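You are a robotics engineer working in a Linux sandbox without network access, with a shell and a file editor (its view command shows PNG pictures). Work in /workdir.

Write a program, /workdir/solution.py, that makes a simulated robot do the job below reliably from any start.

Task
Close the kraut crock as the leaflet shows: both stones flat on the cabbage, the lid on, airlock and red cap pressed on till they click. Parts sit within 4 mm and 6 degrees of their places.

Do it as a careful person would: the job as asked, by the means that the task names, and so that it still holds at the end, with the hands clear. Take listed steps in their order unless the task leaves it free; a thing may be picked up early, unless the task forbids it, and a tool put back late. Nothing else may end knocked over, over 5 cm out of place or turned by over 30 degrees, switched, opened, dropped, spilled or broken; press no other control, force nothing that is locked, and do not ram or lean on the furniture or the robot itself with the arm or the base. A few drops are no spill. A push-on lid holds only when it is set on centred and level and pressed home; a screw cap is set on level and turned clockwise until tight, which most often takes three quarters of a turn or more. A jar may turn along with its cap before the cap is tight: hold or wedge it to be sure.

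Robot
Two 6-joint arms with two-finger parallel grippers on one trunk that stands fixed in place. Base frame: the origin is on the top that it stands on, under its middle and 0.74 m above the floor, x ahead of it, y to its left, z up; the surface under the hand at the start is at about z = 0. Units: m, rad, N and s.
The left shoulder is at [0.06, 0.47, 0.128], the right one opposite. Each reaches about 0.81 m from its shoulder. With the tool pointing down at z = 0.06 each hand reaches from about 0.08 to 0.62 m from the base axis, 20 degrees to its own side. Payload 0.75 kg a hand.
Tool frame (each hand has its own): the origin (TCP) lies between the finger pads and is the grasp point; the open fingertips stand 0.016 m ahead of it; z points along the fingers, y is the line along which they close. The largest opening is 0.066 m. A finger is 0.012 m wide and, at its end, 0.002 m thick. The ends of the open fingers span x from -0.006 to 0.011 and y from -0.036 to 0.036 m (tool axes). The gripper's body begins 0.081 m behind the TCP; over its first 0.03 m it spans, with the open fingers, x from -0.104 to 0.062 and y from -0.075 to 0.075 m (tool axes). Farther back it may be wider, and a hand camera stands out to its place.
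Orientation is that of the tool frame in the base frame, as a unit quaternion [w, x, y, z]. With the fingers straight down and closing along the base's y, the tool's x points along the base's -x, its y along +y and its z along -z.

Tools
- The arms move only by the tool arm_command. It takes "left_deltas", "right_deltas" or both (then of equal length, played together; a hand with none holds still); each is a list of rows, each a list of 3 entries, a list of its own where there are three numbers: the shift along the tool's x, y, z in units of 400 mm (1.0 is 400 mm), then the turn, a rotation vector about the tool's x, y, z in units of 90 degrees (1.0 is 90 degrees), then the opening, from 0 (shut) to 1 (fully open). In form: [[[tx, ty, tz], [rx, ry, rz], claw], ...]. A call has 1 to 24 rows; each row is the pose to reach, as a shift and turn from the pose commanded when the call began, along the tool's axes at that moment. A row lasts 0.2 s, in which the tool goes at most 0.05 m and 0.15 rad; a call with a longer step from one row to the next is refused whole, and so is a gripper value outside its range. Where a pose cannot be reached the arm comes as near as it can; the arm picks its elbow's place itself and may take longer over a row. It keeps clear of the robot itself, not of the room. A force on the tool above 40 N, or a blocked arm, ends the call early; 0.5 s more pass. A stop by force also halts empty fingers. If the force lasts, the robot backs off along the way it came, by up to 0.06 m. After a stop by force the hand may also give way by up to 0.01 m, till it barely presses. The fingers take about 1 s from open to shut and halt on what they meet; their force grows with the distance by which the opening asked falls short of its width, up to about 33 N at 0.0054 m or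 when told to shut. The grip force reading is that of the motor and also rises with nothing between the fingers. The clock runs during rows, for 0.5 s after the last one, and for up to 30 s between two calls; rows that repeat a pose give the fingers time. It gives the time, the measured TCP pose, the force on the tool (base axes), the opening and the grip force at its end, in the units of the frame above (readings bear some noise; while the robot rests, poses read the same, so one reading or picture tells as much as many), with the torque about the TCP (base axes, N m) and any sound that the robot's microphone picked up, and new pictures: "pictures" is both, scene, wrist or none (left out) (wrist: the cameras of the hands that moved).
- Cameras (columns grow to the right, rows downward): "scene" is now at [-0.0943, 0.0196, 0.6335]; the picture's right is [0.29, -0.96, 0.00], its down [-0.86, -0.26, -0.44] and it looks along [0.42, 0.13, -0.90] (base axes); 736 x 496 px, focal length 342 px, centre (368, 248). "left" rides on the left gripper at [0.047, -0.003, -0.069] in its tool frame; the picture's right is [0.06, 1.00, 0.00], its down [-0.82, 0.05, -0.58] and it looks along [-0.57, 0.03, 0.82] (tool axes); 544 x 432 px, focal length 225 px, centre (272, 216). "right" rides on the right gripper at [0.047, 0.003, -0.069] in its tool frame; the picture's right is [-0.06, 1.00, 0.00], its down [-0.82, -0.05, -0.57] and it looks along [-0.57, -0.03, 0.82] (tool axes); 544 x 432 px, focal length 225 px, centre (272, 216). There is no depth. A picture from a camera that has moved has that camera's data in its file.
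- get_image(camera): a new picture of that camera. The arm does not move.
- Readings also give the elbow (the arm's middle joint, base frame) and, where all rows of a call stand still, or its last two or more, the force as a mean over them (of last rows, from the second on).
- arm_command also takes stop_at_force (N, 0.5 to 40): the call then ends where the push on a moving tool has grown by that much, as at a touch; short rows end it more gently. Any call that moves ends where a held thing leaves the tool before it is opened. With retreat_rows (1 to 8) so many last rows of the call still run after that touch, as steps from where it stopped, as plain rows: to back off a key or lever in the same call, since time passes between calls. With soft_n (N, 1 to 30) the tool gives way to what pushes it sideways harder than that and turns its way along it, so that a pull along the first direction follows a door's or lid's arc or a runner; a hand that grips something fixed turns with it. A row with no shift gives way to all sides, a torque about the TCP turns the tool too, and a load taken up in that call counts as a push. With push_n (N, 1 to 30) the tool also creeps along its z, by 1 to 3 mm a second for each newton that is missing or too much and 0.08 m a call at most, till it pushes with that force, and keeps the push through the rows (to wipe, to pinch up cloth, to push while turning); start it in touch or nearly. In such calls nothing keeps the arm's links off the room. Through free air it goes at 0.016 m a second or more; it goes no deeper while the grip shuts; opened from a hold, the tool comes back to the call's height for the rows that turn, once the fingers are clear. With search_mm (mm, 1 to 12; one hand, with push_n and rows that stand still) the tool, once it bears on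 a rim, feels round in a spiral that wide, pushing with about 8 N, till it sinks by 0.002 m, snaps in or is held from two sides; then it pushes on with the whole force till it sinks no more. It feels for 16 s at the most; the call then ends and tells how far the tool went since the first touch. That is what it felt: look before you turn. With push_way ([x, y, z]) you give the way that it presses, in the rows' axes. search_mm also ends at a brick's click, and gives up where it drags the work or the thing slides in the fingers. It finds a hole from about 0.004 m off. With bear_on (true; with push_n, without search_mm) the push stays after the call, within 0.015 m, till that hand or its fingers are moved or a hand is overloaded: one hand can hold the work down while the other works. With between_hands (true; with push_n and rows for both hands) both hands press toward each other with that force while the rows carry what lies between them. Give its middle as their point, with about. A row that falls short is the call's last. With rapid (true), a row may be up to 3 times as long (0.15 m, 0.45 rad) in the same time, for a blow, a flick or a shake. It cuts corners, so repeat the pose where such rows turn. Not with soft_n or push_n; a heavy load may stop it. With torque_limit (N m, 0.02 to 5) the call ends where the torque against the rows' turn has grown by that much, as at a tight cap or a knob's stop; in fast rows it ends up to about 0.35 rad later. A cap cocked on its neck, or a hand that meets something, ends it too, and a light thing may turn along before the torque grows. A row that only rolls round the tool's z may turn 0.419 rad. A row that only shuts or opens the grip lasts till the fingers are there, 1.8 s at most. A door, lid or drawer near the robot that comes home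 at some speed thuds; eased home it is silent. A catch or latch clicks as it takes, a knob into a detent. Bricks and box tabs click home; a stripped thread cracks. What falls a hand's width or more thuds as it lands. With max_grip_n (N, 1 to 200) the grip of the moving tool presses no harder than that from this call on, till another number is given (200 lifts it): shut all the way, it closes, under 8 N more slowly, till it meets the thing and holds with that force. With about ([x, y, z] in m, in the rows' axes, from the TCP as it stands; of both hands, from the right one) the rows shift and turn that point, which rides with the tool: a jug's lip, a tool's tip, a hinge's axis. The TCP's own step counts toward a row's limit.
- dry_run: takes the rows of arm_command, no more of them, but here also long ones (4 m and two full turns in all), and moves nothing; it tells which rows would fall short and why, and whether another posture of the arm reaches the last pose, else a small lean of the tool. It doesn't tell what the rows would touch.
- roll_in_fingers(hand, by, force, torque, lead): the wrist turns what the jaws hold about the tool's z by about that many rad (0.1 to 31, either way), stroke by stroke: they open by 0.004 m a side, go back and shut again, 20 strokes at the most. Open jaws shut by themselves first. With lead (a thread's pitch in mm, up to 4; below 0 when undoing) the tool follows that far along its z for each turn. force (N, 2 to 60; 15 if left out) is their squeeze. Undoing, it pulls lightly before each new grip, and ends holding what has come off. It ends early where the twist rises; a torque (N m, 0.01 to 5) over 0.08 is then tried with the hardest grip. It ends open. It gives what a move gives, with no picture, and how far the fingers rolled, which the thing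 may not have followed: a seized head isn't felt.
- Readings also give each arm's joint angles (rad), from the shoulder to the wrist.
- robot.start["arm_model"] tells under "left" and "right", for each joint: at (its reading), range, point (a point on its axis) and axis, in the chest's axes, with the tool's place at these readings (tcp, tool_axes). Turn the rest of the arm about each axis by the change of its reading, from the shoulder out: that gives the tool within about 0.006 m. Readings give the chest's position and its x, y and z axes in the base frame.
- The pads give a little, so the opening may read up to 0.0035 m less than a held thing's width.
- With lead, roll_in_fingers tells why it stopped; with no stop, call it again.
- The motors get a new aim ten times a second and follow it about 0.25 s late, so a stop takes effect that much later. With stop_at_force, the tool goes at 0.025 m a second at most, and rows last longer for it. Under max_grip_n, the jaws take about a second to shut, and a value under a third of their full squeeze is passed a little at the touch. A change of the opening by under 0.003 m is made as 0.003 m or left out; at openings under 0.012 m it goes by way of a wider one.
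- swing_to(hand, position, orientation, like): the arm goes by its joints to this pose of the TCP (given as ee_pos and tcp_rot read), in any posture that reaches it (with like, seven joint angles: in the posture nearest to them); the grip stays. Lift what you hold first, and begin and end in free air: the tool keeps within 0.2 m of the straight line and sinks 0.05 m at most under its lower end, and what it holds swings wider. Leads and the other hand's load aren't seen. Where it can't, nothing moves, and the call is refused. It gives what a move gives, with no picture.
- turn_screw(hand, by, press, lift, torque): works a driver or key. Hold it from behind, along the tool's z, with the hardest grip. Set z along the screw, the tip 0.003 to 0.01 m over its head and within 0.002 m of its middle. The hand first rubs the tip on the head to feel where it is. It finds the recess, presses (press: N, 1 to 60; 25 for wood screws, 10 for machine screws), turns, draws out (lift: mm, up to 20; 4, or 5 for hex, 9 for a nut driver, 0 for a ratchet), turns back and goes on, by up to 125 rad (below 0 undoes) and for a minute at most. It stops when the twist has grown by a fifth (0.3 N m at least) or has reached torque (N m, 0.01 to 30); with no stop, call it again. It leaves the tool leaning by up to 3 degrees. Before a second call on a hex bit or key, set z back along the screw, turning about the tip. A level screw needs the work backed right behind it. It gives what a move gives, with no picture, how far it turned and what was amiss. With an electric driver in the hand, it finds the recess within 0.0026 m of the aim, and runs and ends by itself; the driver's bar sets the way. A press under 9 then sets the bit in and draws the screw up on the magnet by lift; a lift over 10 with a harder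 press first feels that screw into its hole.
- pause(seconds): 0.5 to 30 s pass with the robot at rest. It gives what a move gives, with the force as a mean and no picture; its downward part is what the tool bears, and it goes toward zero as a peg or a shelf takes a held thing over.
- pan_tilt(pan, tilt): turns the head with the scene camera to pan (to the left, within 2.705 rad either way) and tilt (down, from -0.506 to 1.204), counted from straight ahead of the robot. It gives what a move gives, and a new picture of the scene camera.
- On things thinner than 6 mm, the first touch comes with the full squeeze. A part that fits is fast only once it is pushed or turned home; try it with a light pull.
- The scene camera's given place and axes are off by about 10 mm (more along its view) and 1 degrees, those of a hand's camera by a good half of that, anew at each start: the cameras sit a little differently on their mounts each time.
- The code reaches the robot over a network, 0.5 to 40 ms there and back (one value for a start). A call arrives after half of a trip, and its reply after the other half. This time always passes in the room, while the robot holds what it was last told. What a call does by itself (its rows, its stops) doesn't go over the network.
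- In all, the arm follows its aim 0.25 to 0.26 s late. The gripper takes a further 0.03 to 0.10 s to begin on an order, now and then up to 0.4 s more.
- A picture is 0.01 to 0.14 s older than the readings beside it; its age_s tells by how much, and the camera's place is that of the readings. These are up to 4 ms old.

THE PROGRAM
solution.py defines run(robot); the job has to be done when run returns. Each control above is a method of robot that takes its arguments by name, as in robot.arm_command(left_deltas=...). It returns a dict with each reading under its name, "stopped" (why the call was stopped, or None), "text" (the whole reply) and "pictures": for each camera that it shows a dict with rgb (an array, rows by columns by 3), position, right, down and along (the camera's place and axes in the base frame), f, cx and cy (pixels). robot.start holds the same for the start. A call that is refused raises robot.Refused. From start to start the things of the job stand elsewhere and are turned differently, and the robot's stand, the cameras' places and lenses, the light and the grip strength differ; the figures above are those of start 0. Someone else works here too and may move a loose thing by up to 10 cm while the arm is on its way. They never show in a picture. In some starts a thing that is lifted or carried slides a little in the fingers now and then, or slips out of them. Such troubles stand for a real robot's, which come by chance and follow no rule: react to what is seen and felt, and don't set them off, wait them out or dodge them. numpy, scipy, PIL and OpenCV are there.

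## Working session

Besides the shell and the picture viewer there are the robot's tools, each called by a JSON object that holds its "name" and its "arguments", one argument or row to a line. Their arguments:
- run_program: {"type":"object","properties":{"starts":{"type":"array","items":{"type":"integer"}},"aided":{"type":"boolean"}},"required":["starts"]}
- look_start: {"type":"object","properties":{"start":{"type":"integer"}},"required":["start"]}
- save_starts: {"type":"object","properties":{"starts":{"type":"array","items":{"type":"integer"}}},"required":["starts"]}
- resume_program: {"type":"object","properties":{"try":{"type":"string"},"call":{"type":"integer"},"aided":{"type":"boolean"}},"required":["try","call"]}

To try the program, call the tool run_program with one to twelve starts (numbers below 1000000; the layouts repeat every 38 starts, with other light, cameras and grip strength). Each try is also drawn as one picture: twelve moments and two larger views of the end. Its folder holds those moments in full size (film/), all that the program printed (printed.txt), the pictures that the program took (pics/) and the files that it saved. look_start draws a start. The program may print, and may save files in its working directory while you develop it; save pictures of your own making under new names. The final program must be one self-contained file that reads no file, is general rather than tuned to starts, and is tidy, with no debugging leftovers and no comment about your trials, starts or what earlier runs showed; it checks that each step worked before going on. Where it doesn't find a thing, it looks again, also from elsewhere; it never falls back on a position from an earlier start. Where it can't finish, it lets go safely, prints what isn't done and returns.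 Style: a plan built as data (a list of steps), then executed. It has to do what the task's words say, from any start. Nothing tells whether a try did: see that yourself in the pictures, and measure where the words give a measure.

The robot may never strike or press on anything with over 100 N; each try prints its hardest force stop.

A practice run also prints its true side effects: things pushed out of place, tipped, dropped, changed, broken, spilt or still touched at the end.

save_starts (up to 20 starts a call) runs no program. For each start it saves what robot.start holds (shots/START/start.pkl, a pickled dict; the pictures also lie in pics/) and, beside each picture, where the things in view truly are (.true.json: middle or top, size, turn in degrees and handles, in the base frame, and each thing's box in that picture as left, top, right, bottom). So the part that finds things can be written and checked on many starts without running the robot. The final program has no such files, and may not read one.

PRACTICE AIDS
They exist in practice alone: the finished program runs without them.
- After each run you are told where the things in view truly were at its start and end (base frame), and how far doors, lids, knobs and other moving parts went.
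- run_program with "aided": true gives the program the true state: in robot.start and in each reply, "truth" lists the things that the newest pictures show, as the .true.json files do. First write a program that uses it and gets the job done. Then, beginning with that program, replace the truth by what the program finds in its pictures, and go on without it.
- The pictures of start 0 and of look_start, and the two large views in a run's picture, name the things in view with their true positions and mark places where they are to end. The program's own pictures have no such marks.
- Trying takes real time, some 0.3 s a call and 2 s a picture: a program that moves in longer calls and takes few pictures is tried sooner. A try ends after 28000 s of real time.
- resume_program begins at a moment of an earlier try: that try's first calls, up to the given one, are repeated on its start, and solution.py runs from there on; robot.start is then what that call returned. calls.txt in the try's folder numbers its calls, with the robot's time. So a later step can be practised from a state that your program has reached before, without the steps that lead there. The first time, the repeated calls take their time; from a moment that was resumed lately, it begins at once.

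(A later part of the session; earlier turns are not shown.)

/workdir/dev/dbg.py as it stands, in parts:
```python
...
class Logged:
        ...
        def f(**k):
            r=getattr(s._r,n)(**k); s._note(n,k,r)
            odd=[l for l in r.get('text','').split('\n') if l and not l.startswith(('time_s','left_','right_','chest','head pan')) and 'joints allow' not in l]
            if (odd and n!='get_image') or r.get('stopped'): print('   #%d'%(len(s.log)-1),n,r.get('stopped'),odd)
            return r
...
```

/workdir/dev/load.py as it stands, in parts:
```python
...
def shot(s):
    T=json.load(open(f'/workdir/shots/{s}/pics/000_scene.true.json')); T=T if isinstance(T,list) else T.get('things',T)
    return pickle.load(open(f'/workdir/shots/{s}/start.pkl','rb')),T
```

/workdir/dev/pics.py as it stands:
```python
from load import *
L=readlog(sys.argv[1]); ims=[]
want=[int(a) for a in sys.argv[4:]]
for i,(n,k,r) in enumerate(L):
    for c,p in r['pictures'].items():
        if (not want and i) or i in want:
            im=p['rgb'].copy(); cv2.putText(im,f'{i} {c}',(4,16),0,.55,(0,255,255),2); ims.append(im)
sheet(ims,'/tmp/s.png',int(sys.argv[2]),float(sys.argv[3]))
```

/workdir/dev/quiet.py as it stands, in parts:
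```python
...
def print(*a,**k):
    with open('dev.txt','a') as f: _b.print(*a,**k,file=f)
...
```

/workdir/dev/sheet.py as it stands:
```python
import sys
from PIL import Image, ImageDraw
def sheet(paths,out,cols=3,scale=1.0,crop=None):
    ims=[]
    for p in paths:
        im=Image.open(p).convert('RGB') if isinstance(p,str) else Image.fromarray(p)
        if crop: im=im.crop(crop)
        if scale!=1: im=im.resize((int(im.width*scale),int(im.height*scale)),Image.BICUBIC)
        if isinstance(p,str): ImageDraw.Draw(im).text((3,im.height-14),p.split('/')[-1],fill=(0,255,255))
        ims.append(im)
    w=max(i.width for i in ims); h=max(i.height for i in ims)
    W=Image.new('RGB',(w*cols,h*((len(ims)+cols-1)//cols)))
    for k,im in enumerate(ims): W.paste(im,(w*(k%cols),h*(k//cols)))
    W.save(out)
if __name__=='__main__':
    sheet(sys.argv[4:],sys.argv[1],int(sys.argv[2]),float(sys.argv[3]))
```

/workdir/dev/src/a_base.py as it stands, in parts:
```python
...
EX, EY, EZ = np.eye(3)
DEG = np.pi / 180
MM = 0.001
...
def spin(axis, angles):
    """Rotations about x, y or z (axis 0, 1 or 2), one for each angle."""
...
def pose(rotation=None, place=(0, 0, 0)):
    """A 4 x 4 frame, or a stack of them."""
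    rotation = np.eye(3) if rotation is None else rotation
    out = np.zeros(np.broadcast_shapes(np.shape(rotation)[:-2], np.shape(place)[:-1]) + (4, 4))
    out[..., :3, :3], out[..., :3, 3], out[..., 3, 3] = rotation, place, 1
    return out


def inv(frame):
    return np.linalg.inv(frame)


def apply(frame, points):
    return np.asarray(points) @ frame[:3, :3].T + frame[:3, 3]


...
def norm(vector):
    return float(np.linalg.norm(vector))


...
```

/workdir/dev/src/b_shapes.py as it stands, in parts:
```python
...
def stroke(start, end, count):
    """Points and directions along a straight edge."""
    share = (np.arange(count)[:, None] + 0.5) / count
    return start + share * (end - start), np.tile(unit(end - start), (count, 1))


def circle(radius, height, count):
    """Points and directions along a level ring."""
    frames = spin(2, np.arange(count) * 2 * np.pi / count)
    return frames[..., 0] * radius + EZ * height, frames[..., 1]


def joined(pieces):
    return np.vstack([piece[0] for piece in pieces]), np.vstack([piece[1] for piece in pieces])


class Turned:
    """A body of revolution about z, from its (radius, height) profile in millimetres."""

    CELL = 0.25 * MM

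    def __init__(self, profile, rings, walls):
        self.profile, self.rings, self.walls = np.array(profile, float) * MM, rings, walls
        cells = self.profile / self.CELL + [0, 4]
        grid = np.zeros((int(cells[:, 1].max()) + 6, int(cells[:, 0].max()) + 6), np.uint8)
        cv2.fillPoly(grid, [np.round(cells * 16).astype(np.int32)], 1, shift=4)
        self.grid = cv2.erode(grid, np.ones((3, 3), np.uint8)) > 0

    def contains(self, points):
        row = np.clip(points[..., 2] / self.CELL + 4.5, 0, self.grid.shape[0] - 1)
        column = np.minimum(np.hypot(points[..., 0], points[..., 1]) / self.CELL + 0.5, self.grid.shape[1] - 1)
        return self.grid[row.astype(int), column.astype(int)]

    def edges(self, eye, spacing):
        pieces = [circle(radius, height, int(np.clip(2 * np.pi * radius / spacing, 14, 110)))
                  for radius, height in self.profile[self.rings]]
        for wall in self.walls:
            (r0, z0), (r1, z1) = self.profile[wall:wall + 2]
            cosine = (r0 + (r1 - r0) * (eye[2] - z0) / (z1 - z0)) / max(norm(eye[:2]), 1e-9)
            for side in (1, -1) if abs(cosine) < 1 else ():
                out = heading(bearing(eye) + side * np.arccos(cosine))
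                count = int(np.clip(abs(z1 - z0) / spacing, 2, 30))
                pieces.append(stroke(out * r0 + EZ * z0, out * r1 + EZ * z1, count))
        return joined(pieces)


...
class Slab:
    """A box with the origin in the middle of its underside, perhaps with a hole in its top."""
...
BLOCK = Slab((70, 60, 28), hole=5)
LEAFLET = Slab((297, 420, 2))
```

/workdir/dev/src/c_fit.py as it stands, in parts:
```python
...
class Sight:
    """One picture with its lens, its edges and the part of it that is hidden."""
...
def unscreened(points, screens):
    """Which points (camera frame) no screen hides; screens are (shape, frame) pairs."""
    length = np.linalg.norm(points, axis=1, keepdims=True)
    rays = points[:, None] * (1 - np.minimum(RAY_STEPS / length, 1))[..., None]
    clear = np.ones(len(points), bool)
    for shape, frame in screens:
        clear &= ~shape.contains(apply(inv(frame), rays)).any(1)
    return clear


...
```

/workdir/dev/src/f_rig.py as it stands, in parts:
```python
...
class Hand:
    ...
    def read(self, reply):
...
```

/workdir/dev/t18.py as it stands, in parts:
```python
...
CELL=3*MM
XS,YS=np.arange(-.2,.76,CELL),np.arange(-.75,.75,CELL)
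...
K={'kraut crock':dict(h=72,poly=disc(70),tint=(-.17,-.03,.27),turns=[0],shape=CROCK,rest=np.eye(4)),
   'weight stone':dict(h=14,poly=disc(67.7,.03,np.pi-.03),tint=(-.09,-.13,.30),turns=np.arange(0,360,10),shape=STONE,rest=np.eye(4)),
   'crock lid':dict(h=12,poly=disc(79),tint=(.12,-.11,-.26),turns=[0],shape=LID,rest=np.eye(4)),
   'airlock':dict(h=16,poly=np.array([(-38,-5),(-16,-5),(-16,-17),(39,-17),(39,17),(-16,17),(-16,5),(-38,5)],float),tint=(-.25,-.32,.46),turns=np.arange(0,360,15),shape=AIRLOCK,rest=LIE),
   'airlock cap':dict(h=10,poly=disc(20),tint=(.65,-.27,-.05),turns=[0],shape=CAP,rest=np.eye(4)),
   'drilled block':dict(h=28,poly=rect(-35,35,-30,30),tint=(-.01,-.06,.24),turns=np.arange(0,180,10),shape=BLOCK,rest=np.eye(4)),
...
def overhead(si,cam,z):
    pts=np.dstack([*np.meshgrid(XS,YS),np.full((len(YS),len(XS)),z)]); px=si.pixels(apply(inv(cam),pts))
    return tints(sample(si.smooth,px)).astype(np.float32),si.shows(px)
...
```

View /tmp/s.png

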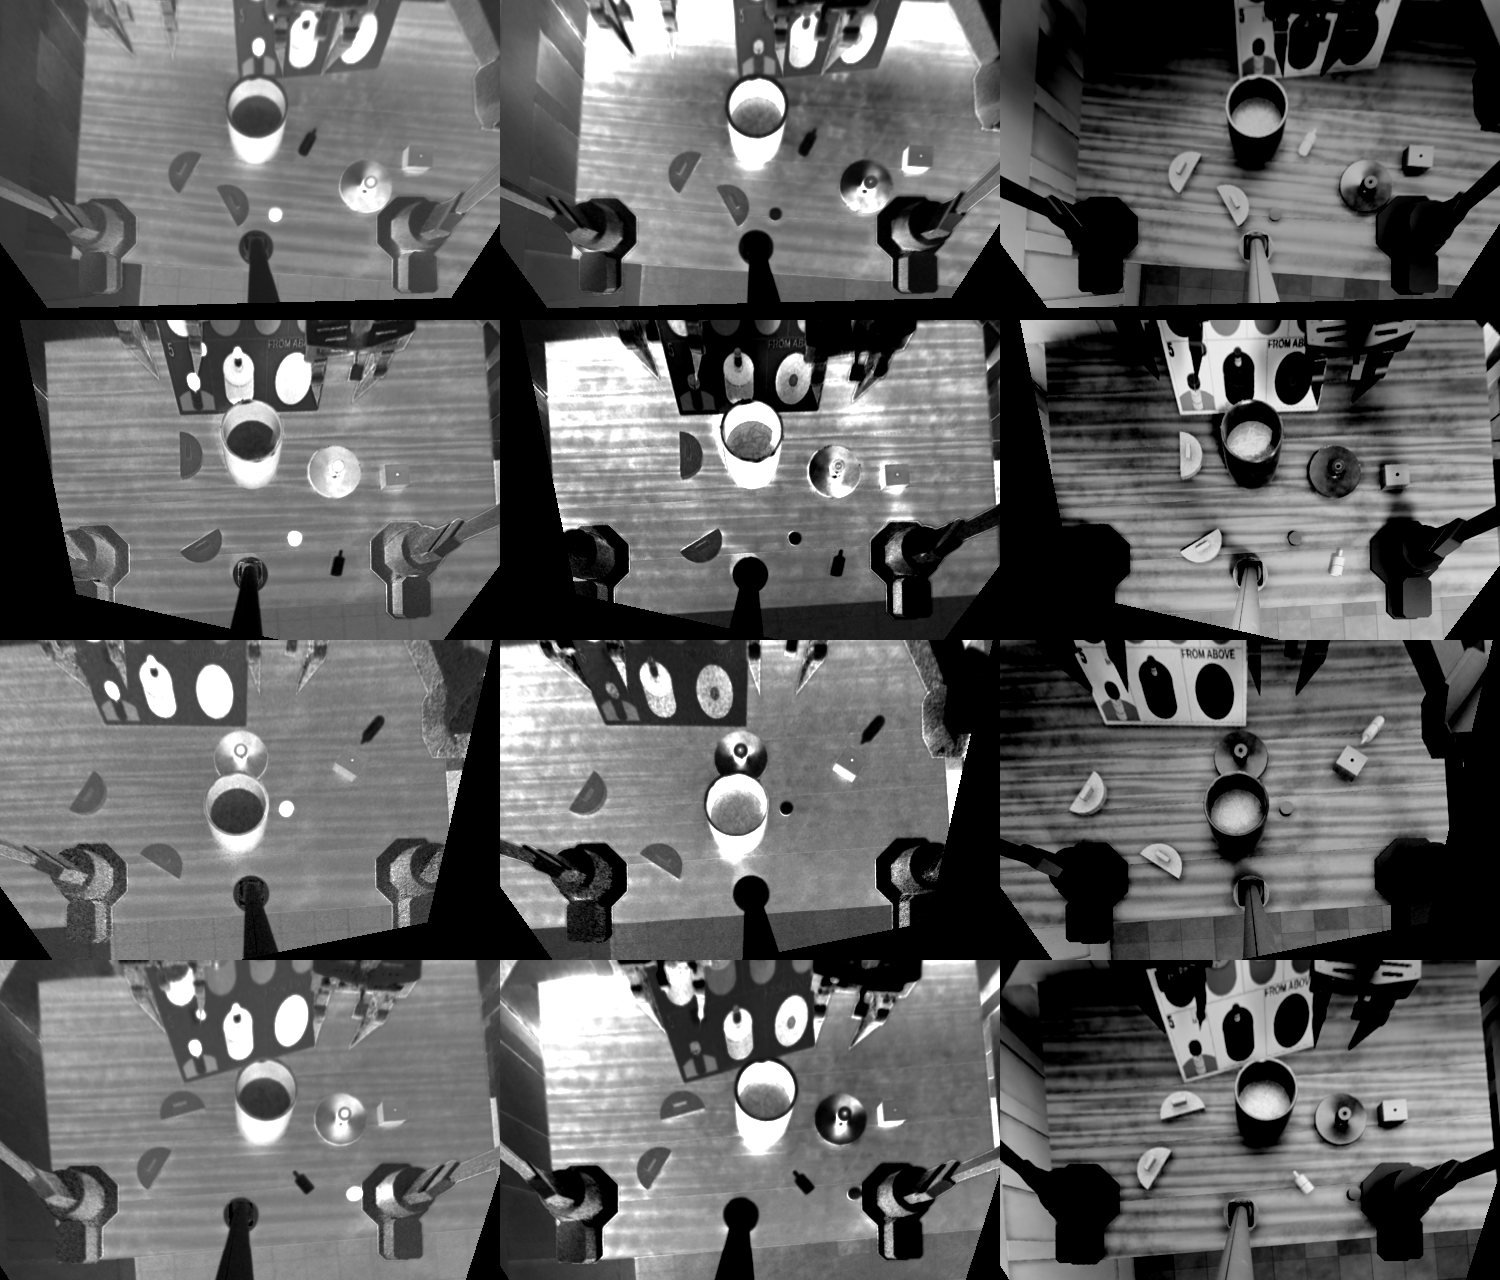

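```bash
cd /workdir/dev; cat > t19.py <<'E'
from t18 import *
from multiprocessing import Pool
cv2.setNumThreads(1)
W={'kraut crock':(-4,0,.5),'weight stone':(-8,0,1),'crock lid':(6,0,-1.5),'airlock':(-3,-1,0),'airlock cap':(2,-.5,0),'drilled block':(0,0,3),'kraut crock leaflet':(-3,-2,0)}
def kernels(poly,turn):
    P=np.c_[poly*MM,0*poly[:,0]]@spin(2,turn).T
    pts,ways=joined([stroke(a,b,int(norm(b-a)/MM)+1) for a,b in zip(P,np.roll(P,-1,0))])
    half=int(abs(pts).max()/CELL)+2; k=np.zeros((2*half+1,2*half+1,2),np.float32); c=np.round(pts[:,:2]/CELL).astype(int)+half
    np.add.at(k,(c[:,1],c[:,0]),np.cross(EZ,ways)[:,:2]/len(pts)); return k
def cands(si,n,count=6,c0=.08):
    k=K[n]; f,ok=overhead(si,si.told,k['h']*MM); g=cv2.GaussianBlur(f@np.float32(W[n]),(0,0),1)
    gx,gy=(cv2.Sobel(g,-1,*o,scale=1/8) for o in((1,0),(0,1))); s=(ok/np.sqrt(gx*gx+gy*gy+c0**2)).astype(np.float32); gx*=s; gy*=s
    S=np.array([cv2.filter2D(gx,-1,kk[...,0],borderType=0)+cv2.filter2D(gy,-1,kk[...,1],borderType=0) for kk in (kernels(k['poly'],t*DEG) for t in k['turns'])])
    best=S.max(0); out=[]
    for _ in range(count):
        j,i=np.unravel_index(best.argmax(),best.shape); out.append((best[j,i],pose(spin(2,k['turns'][S[:,j,i].argmax()]*DEG),[XS[i],YS[j],0])@k['rest'])); cv2.circle(best,(int(i),int(j)),10,0,-1)
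    return out
CEN={'kraut crock':(0,0,0),'crock lid':(0,0,0),'airlock':(0,0,.038),'airlock cap':(0,0,0),'weight stone':(0,.035,0),'drilled block':(0,0,0),'kraut crock leaflet':(0,.064,0)}
def job(s):
    r,T=shot(s); si=Sight(r['pictures']['scene']); R=[]
    for n in K:
        t0=time.time(); C=cands(si,n); dt=time.time()-t0
        for t in T:
            if t['name']==n:
                d=[norm((apply(F,CEN[n])-t['centre'])[:2]) for _,F in C]; hit=[i for i in range(len(C)) if d[i]<.045]
                others=[c[0] for c in C if all(norm((apply(c[1],CEN[n])-u['centre'])[:2])>.06 for u in T if u['name']==n)]+[0]
                R.append((n,s,hit[0] if hit else -1,C[hit[0]][0] if hit else 0,others[0],d[hit[0]] if hit else 0,dt))
    return R
if __name__=='__main__':
    R=sum(Pool(2).map(job,range(38)),[])
    for n in K:
        A=np.array([r[1:] for r in R if r[0]==n]); print(n,'ranks',{int(a[0]):int(a[1]) for a in A if a[1]!=0 and not(n[0]=='w' and a[1]==1)},'score',np.percentile(A[:,2],[0,10,50]),'other',np.percentile(A[:,3],[50,90,100]),'d',A[:,4].max().round(3),'t',A[:,5].mean().round(2))
E
python t19.py
```

```text
kraut crock ranks {0: 3, 2: 5, 3: -1, 7: 1, 12: 5, 14: 1, 17: -1, 19: 1, 22: 4, 27: 2, 28: 1, 30: -1, 34: 2, 35: 1} score [0.    0.417 0.59 ] other [0.528 0.623 0.714] d 0.035 t 0.03
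weight stone ranks {} score [0.884 0.933 0.957] other [0.778 0.833 0.883] d 0.036 t 0.54
crock lid ranks {0: 3, 1: 2, 5: 1, 6: 3, 8: 1, 9: 2, 11: 5, 13: -1, 18: 4, 19: 1, 20: 4, 21: 1, 22: 5, 23: 1, 25: 1, 33: 4, 34: 1, 35: 1, 36: 4, 37: 4} score [0.    0.523 0.607] other [0.621 0.669 0.796] d 0.033 t 0.03
airlock ranks {3: 1, 5: 1, 8: 1, 9: 2, 16: 1, 33: 2} score [0.698 0.713 0.784] other [0.689 0.781 0.811] d 0.029 t 0.31
airlock cap ranks {1: 1, 5: 3, 6: 1, 9: 2, 14: 1, 15: 1, 18: 1, 20: 1, 21: 3, 28: 2, 37: 1} score [0.82  0.896 0.954] other [0.935 0.963 0.972] d 0.026 t 0.03
drilled block ranks {} score [0.81  0.855 0.926] other [0.763 0.802 0.812] d 0.033 t 0.24
kraut crock leaflet ranks {0: -1, 1: -1, 2: 2, 3: -1, 4: -1, 5: 3, 6: -1, 7: -1, 8: -1, 10: -1, 11: -1, 12: -1, 15: 4, 16: -1, 17: -1, 18: 2, 20: 1, 21: -1, 22: -1, 23: -1, 24: -1, 25: -1, 26: -1, 27: -1, 28: -1, 29: -1, 30: -1, 32: -1, 33: -1, 34: -1, 35: -1, 37: 1} score [0. 0. 0.] other [0.553 0.702 0.744] d 0.036 t 0.22
```

```bash
cd /workdir/dev; cp -r src src_v1; python - <<'E'
import re
s=open('src/b_shapes.py').read()
s=s.replace('''    CELL = 0.25 * MM

    def __init__(self, profile, rings, walls):
        self.profile, self.rings, self.walls = np.array(profile, float) * MM, rings, walls
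        cells = self.profile / self.CELL + [0, 4]
        grid = np.zeros((int(cells[:, 1].max()) + 6, int(cells[:, 0].max()) + 6), np.uint8)
        cv2.fillPoly(grid, [np.round(cells * 16).astype(np.int32)], 1, shift=4)
        self.grid = cv2.erode(grid, np.ones((3, 3), np.uint8)) > 0

    def contains(self, points):
        row = np.clip(points[..., 2] / self.CELL + 4.5, 0, self.grid.shape[0] - 1)
        column = np.minimum(np.hypot(points[..., 0], points[..., 1]) / self.CELL + 0.5, self.grid.shape[1] - 1)
        return self.grid[row.astype(int), column.astype(int)]
''','''    CELL, BORDER = 0.25 * MM, 400

    def __init__(self, profile, rings, walls):
        self.profile, self.rings, self.walls = np.array(profile, float) * MM, rings, walls
        cells = self.profile / self.CELL + [0, self.BORDER]
        body = np.zeros(cells.max(0).astype(int)[::-1] + self.BORDER, np.uint8)
        cv2.fillPoly(body, [np.round(cells * 16).astype(np.int32)], 1, shift=4)
        outside, inside = (cv2.distanceTransform(side, cv2.DIST_L2, 5) for side in (1 - body, body))
        self.grid = (outside - inside) * self.CELL

    def distance(self, points):
        row = np.clip(points[..., 2] / self.CELL + self.BORDER + 0.5, 0, self.grid.shape[0] - 1)
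        column = np.minimum(np.hypot(points[..., 0], points[..., 1]) / self.CELL + 0.5, self.grid.shape[1] - 1)
        return self.grid[row.astype(int), column.astype(int)]
''')
s=s.replace('''    def contains(self, points):
        skin = 0.3 * MM
        disc = ((np.hypot(points[..., 0], points[..., 1]) < self.RADIUS - skin) & (points[..., 1] > self.FLAT + skin)
                & (points[..., 2] > 0) & (points[..., 2] < self.THICK - skin))
        return disc | ((points > self.HANDLE_LOW + skin) & (points < self.HANDLE_HIGH - skin)).all(-1)
''','''    def distance(self, points):
        x, y, z = np.moveaxis(points, -1, 0)
        disc = np.max([np.hypot(x, y) - self.RADIUS, self.FLAT - y, -z, z - self.THICK], axis=0)
        return np.minimum(disc, box_distance(points, self.HANDLE_LOW, self.HANDLE_HIGH))
''')
s=s.replace('''    def contains(self, points):
        return (abs(points - self.size * EZ / 2) < self.size / 2 - 0.3 * MM).all(-1)
''','''    def distance(self, points):
        return box_distance(points, self.corners[0] * [1, 1, 0], self.corners[2])
''')
s=s.replace('''    def contains(self, points):
        return np.zeros(points.shape[:-1], bool)
''','''    def distance(self, points):
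        return np.ones(points.shape[:-1])
''')
s=s.replace('''class Turned:''','''def box_distance(points, low, high):
    x, y, z = np.moveaxis(np.maximum(low - points, points - high), -1, 0)
    return np.maximum(np.maximum(x, y), z)


class Turned:''')
s=s.replace("LEAFLET = Slab((297, 420, 2))","LEAFLET = Slab((420, 297, 2))")
open('src/b_shapes.py','w').write(s)
s=open('src/c_fit.py').read()
s=s.replace("clear &= ~shape.contains(apply(inv(frame), rays)).any(1)","clear &= shape.distance(apply(inv(frame), rays)).min(1) > -0.3 * MM")
open('src/c_fit.py','w').write(s)
E
cat > t20.py <<'E'
from load import *
for s in range(0,38,3):
    r,T=shot(s); print(s,np.round(r['pictures']['scene']['position'],3),r['head pan, tilt'],r['chest position'],np.round(r['arm_model']['left']['point'][1],3),round(r['pictures']['scene']['f']))
print(r.keys()); print(r['text'])
E
python t20.py; python pics.py 011_start9 5 .45
```

```text
0 [-0.094  0.02   0.634] [0.29, 1.117] [-0.0001, 0.0001, 0.128] [0.06 0.47 0.  ] 342
3 [-0.086 -0.012  0.639] [-0.161, 1.038] [0.0002, -0.0001, 0.1279] [0.06 0.47 0.  ] 341
6 [-0.092  0.006  0.633] [0.087, 1.122] [-0.0001, 0.0001, 0.1278] [0.06 0.47 0.  ] 296
9 [-0.086 -0.015  0.64 ] [-0.197, 1.03] [-0.0002, 0.0001, 0.1281] [0.06 0.47 0.  ] 285
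12 [-0.079  0.008  0.646] [0.094, 0.944] [0.0001, 0.0001, 0.1279] [0.06 0.47 0.  ] 347
15 [-0.083 -0.009  0.642] [-0.117, 1.002] [0.0, -0.0002, 0.1279] [0.06 0.47 0.  ] 310
18 [-0.09  -0.     0.635] [-0.002, 1.096] [0.0001, 0.0, 0.128] [0.06 0.47 0.  ] 363
21 [-0.092 -0.005  0.634] [-0.079, 1.114] [-0.0001, -0.0, 0.1281] [0.06 0.47 0.  ] 310
24 [-0.095 -0.009  0.631] [-0.133, 1.152] [-0.0003, -0.0001, 0.1281] [0.06 0.47 0.  ] 278
27 [-0.089 -0.013  0.636] [-0.176, 1.079] [0.0002, -0.0, 0.1278] [0.06 0.47 0.  ] 278
30 [-0.094 -0.014  0.632] [-0.215, 1.131] [0.0001, -0.0001, 0.1279] [0.06 0.47 0.  ] 327
33 [-0.08  -0.001  0.645] [-0.009, 0.965] [0.0001, 0.0, 0.1283] [0.06 0.47 0.  ] 380
36 [-0.1   -0.021  0.629] [-0.337, 1.182] [0.0, -0.0, 0.1279] [0.06 0.47 0.  ] 324
dict_keys(['stopped', 'text', 'time_s', 'left_ee_pos', 'left_tcp_rot', 'left_wrist_force', 'left_moment', 'left_opening', 'left_grasp_force', 'left_joint angles', 'left_elbow', 'right_ee_pos', 'right_tcp_rot', 'right_wrist_force', 'right_moment', 'right_opening', 'right_grasp_force', 'right_joint angles', 'right_elbow', 'chest position', 'chest axes', 'head pan, tilt', 'pictures', 'arm_model'])
time_s: 0.0
left_ee_pos: [0.2866, 0.0249, 0.2437]
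left_tcp_rot: [-0.006, 0.005, 1.0, 0.01]
left_wrist_force: [-0.1, -0.2, -0.2]
left_moment: [0.01, 0.0, 0.01]
left_opening: 0.066
left_grasp_force: 0.1
left_joint angles: [1.1, 0.627, 0.0, 0.576, 0.002, 1.963, 1.089]
left_elbow: [0.1621, 0.2699, 0.336]
right_ee_pos: [0.286, -0.2085, 0.2878]
right_tcp_rot: [-0.006, -0.002, 1.0, -0.008]
right_wrist_force: [-0.1, 0.3, -0.9]
right_moment: [-0.02, 0.02, 0.03]
right_opening: 0.066
right_grasp_force: 0.0
right_joint angles: [0.859, -0.012, 0.0, 1.386, 0.0, 1.789, 0.853]
right_elbow: [0.096, -0.428, 0.4291]
chest position: [0.0, -0.0, 0.1279]
chest axes: [[1.0, -0.0002, 0.0], [0.0002, 1.0, 0.0], [0.0, 0.0, 1.0]]
head pan, tilt: [-0.337, 1.182]
```

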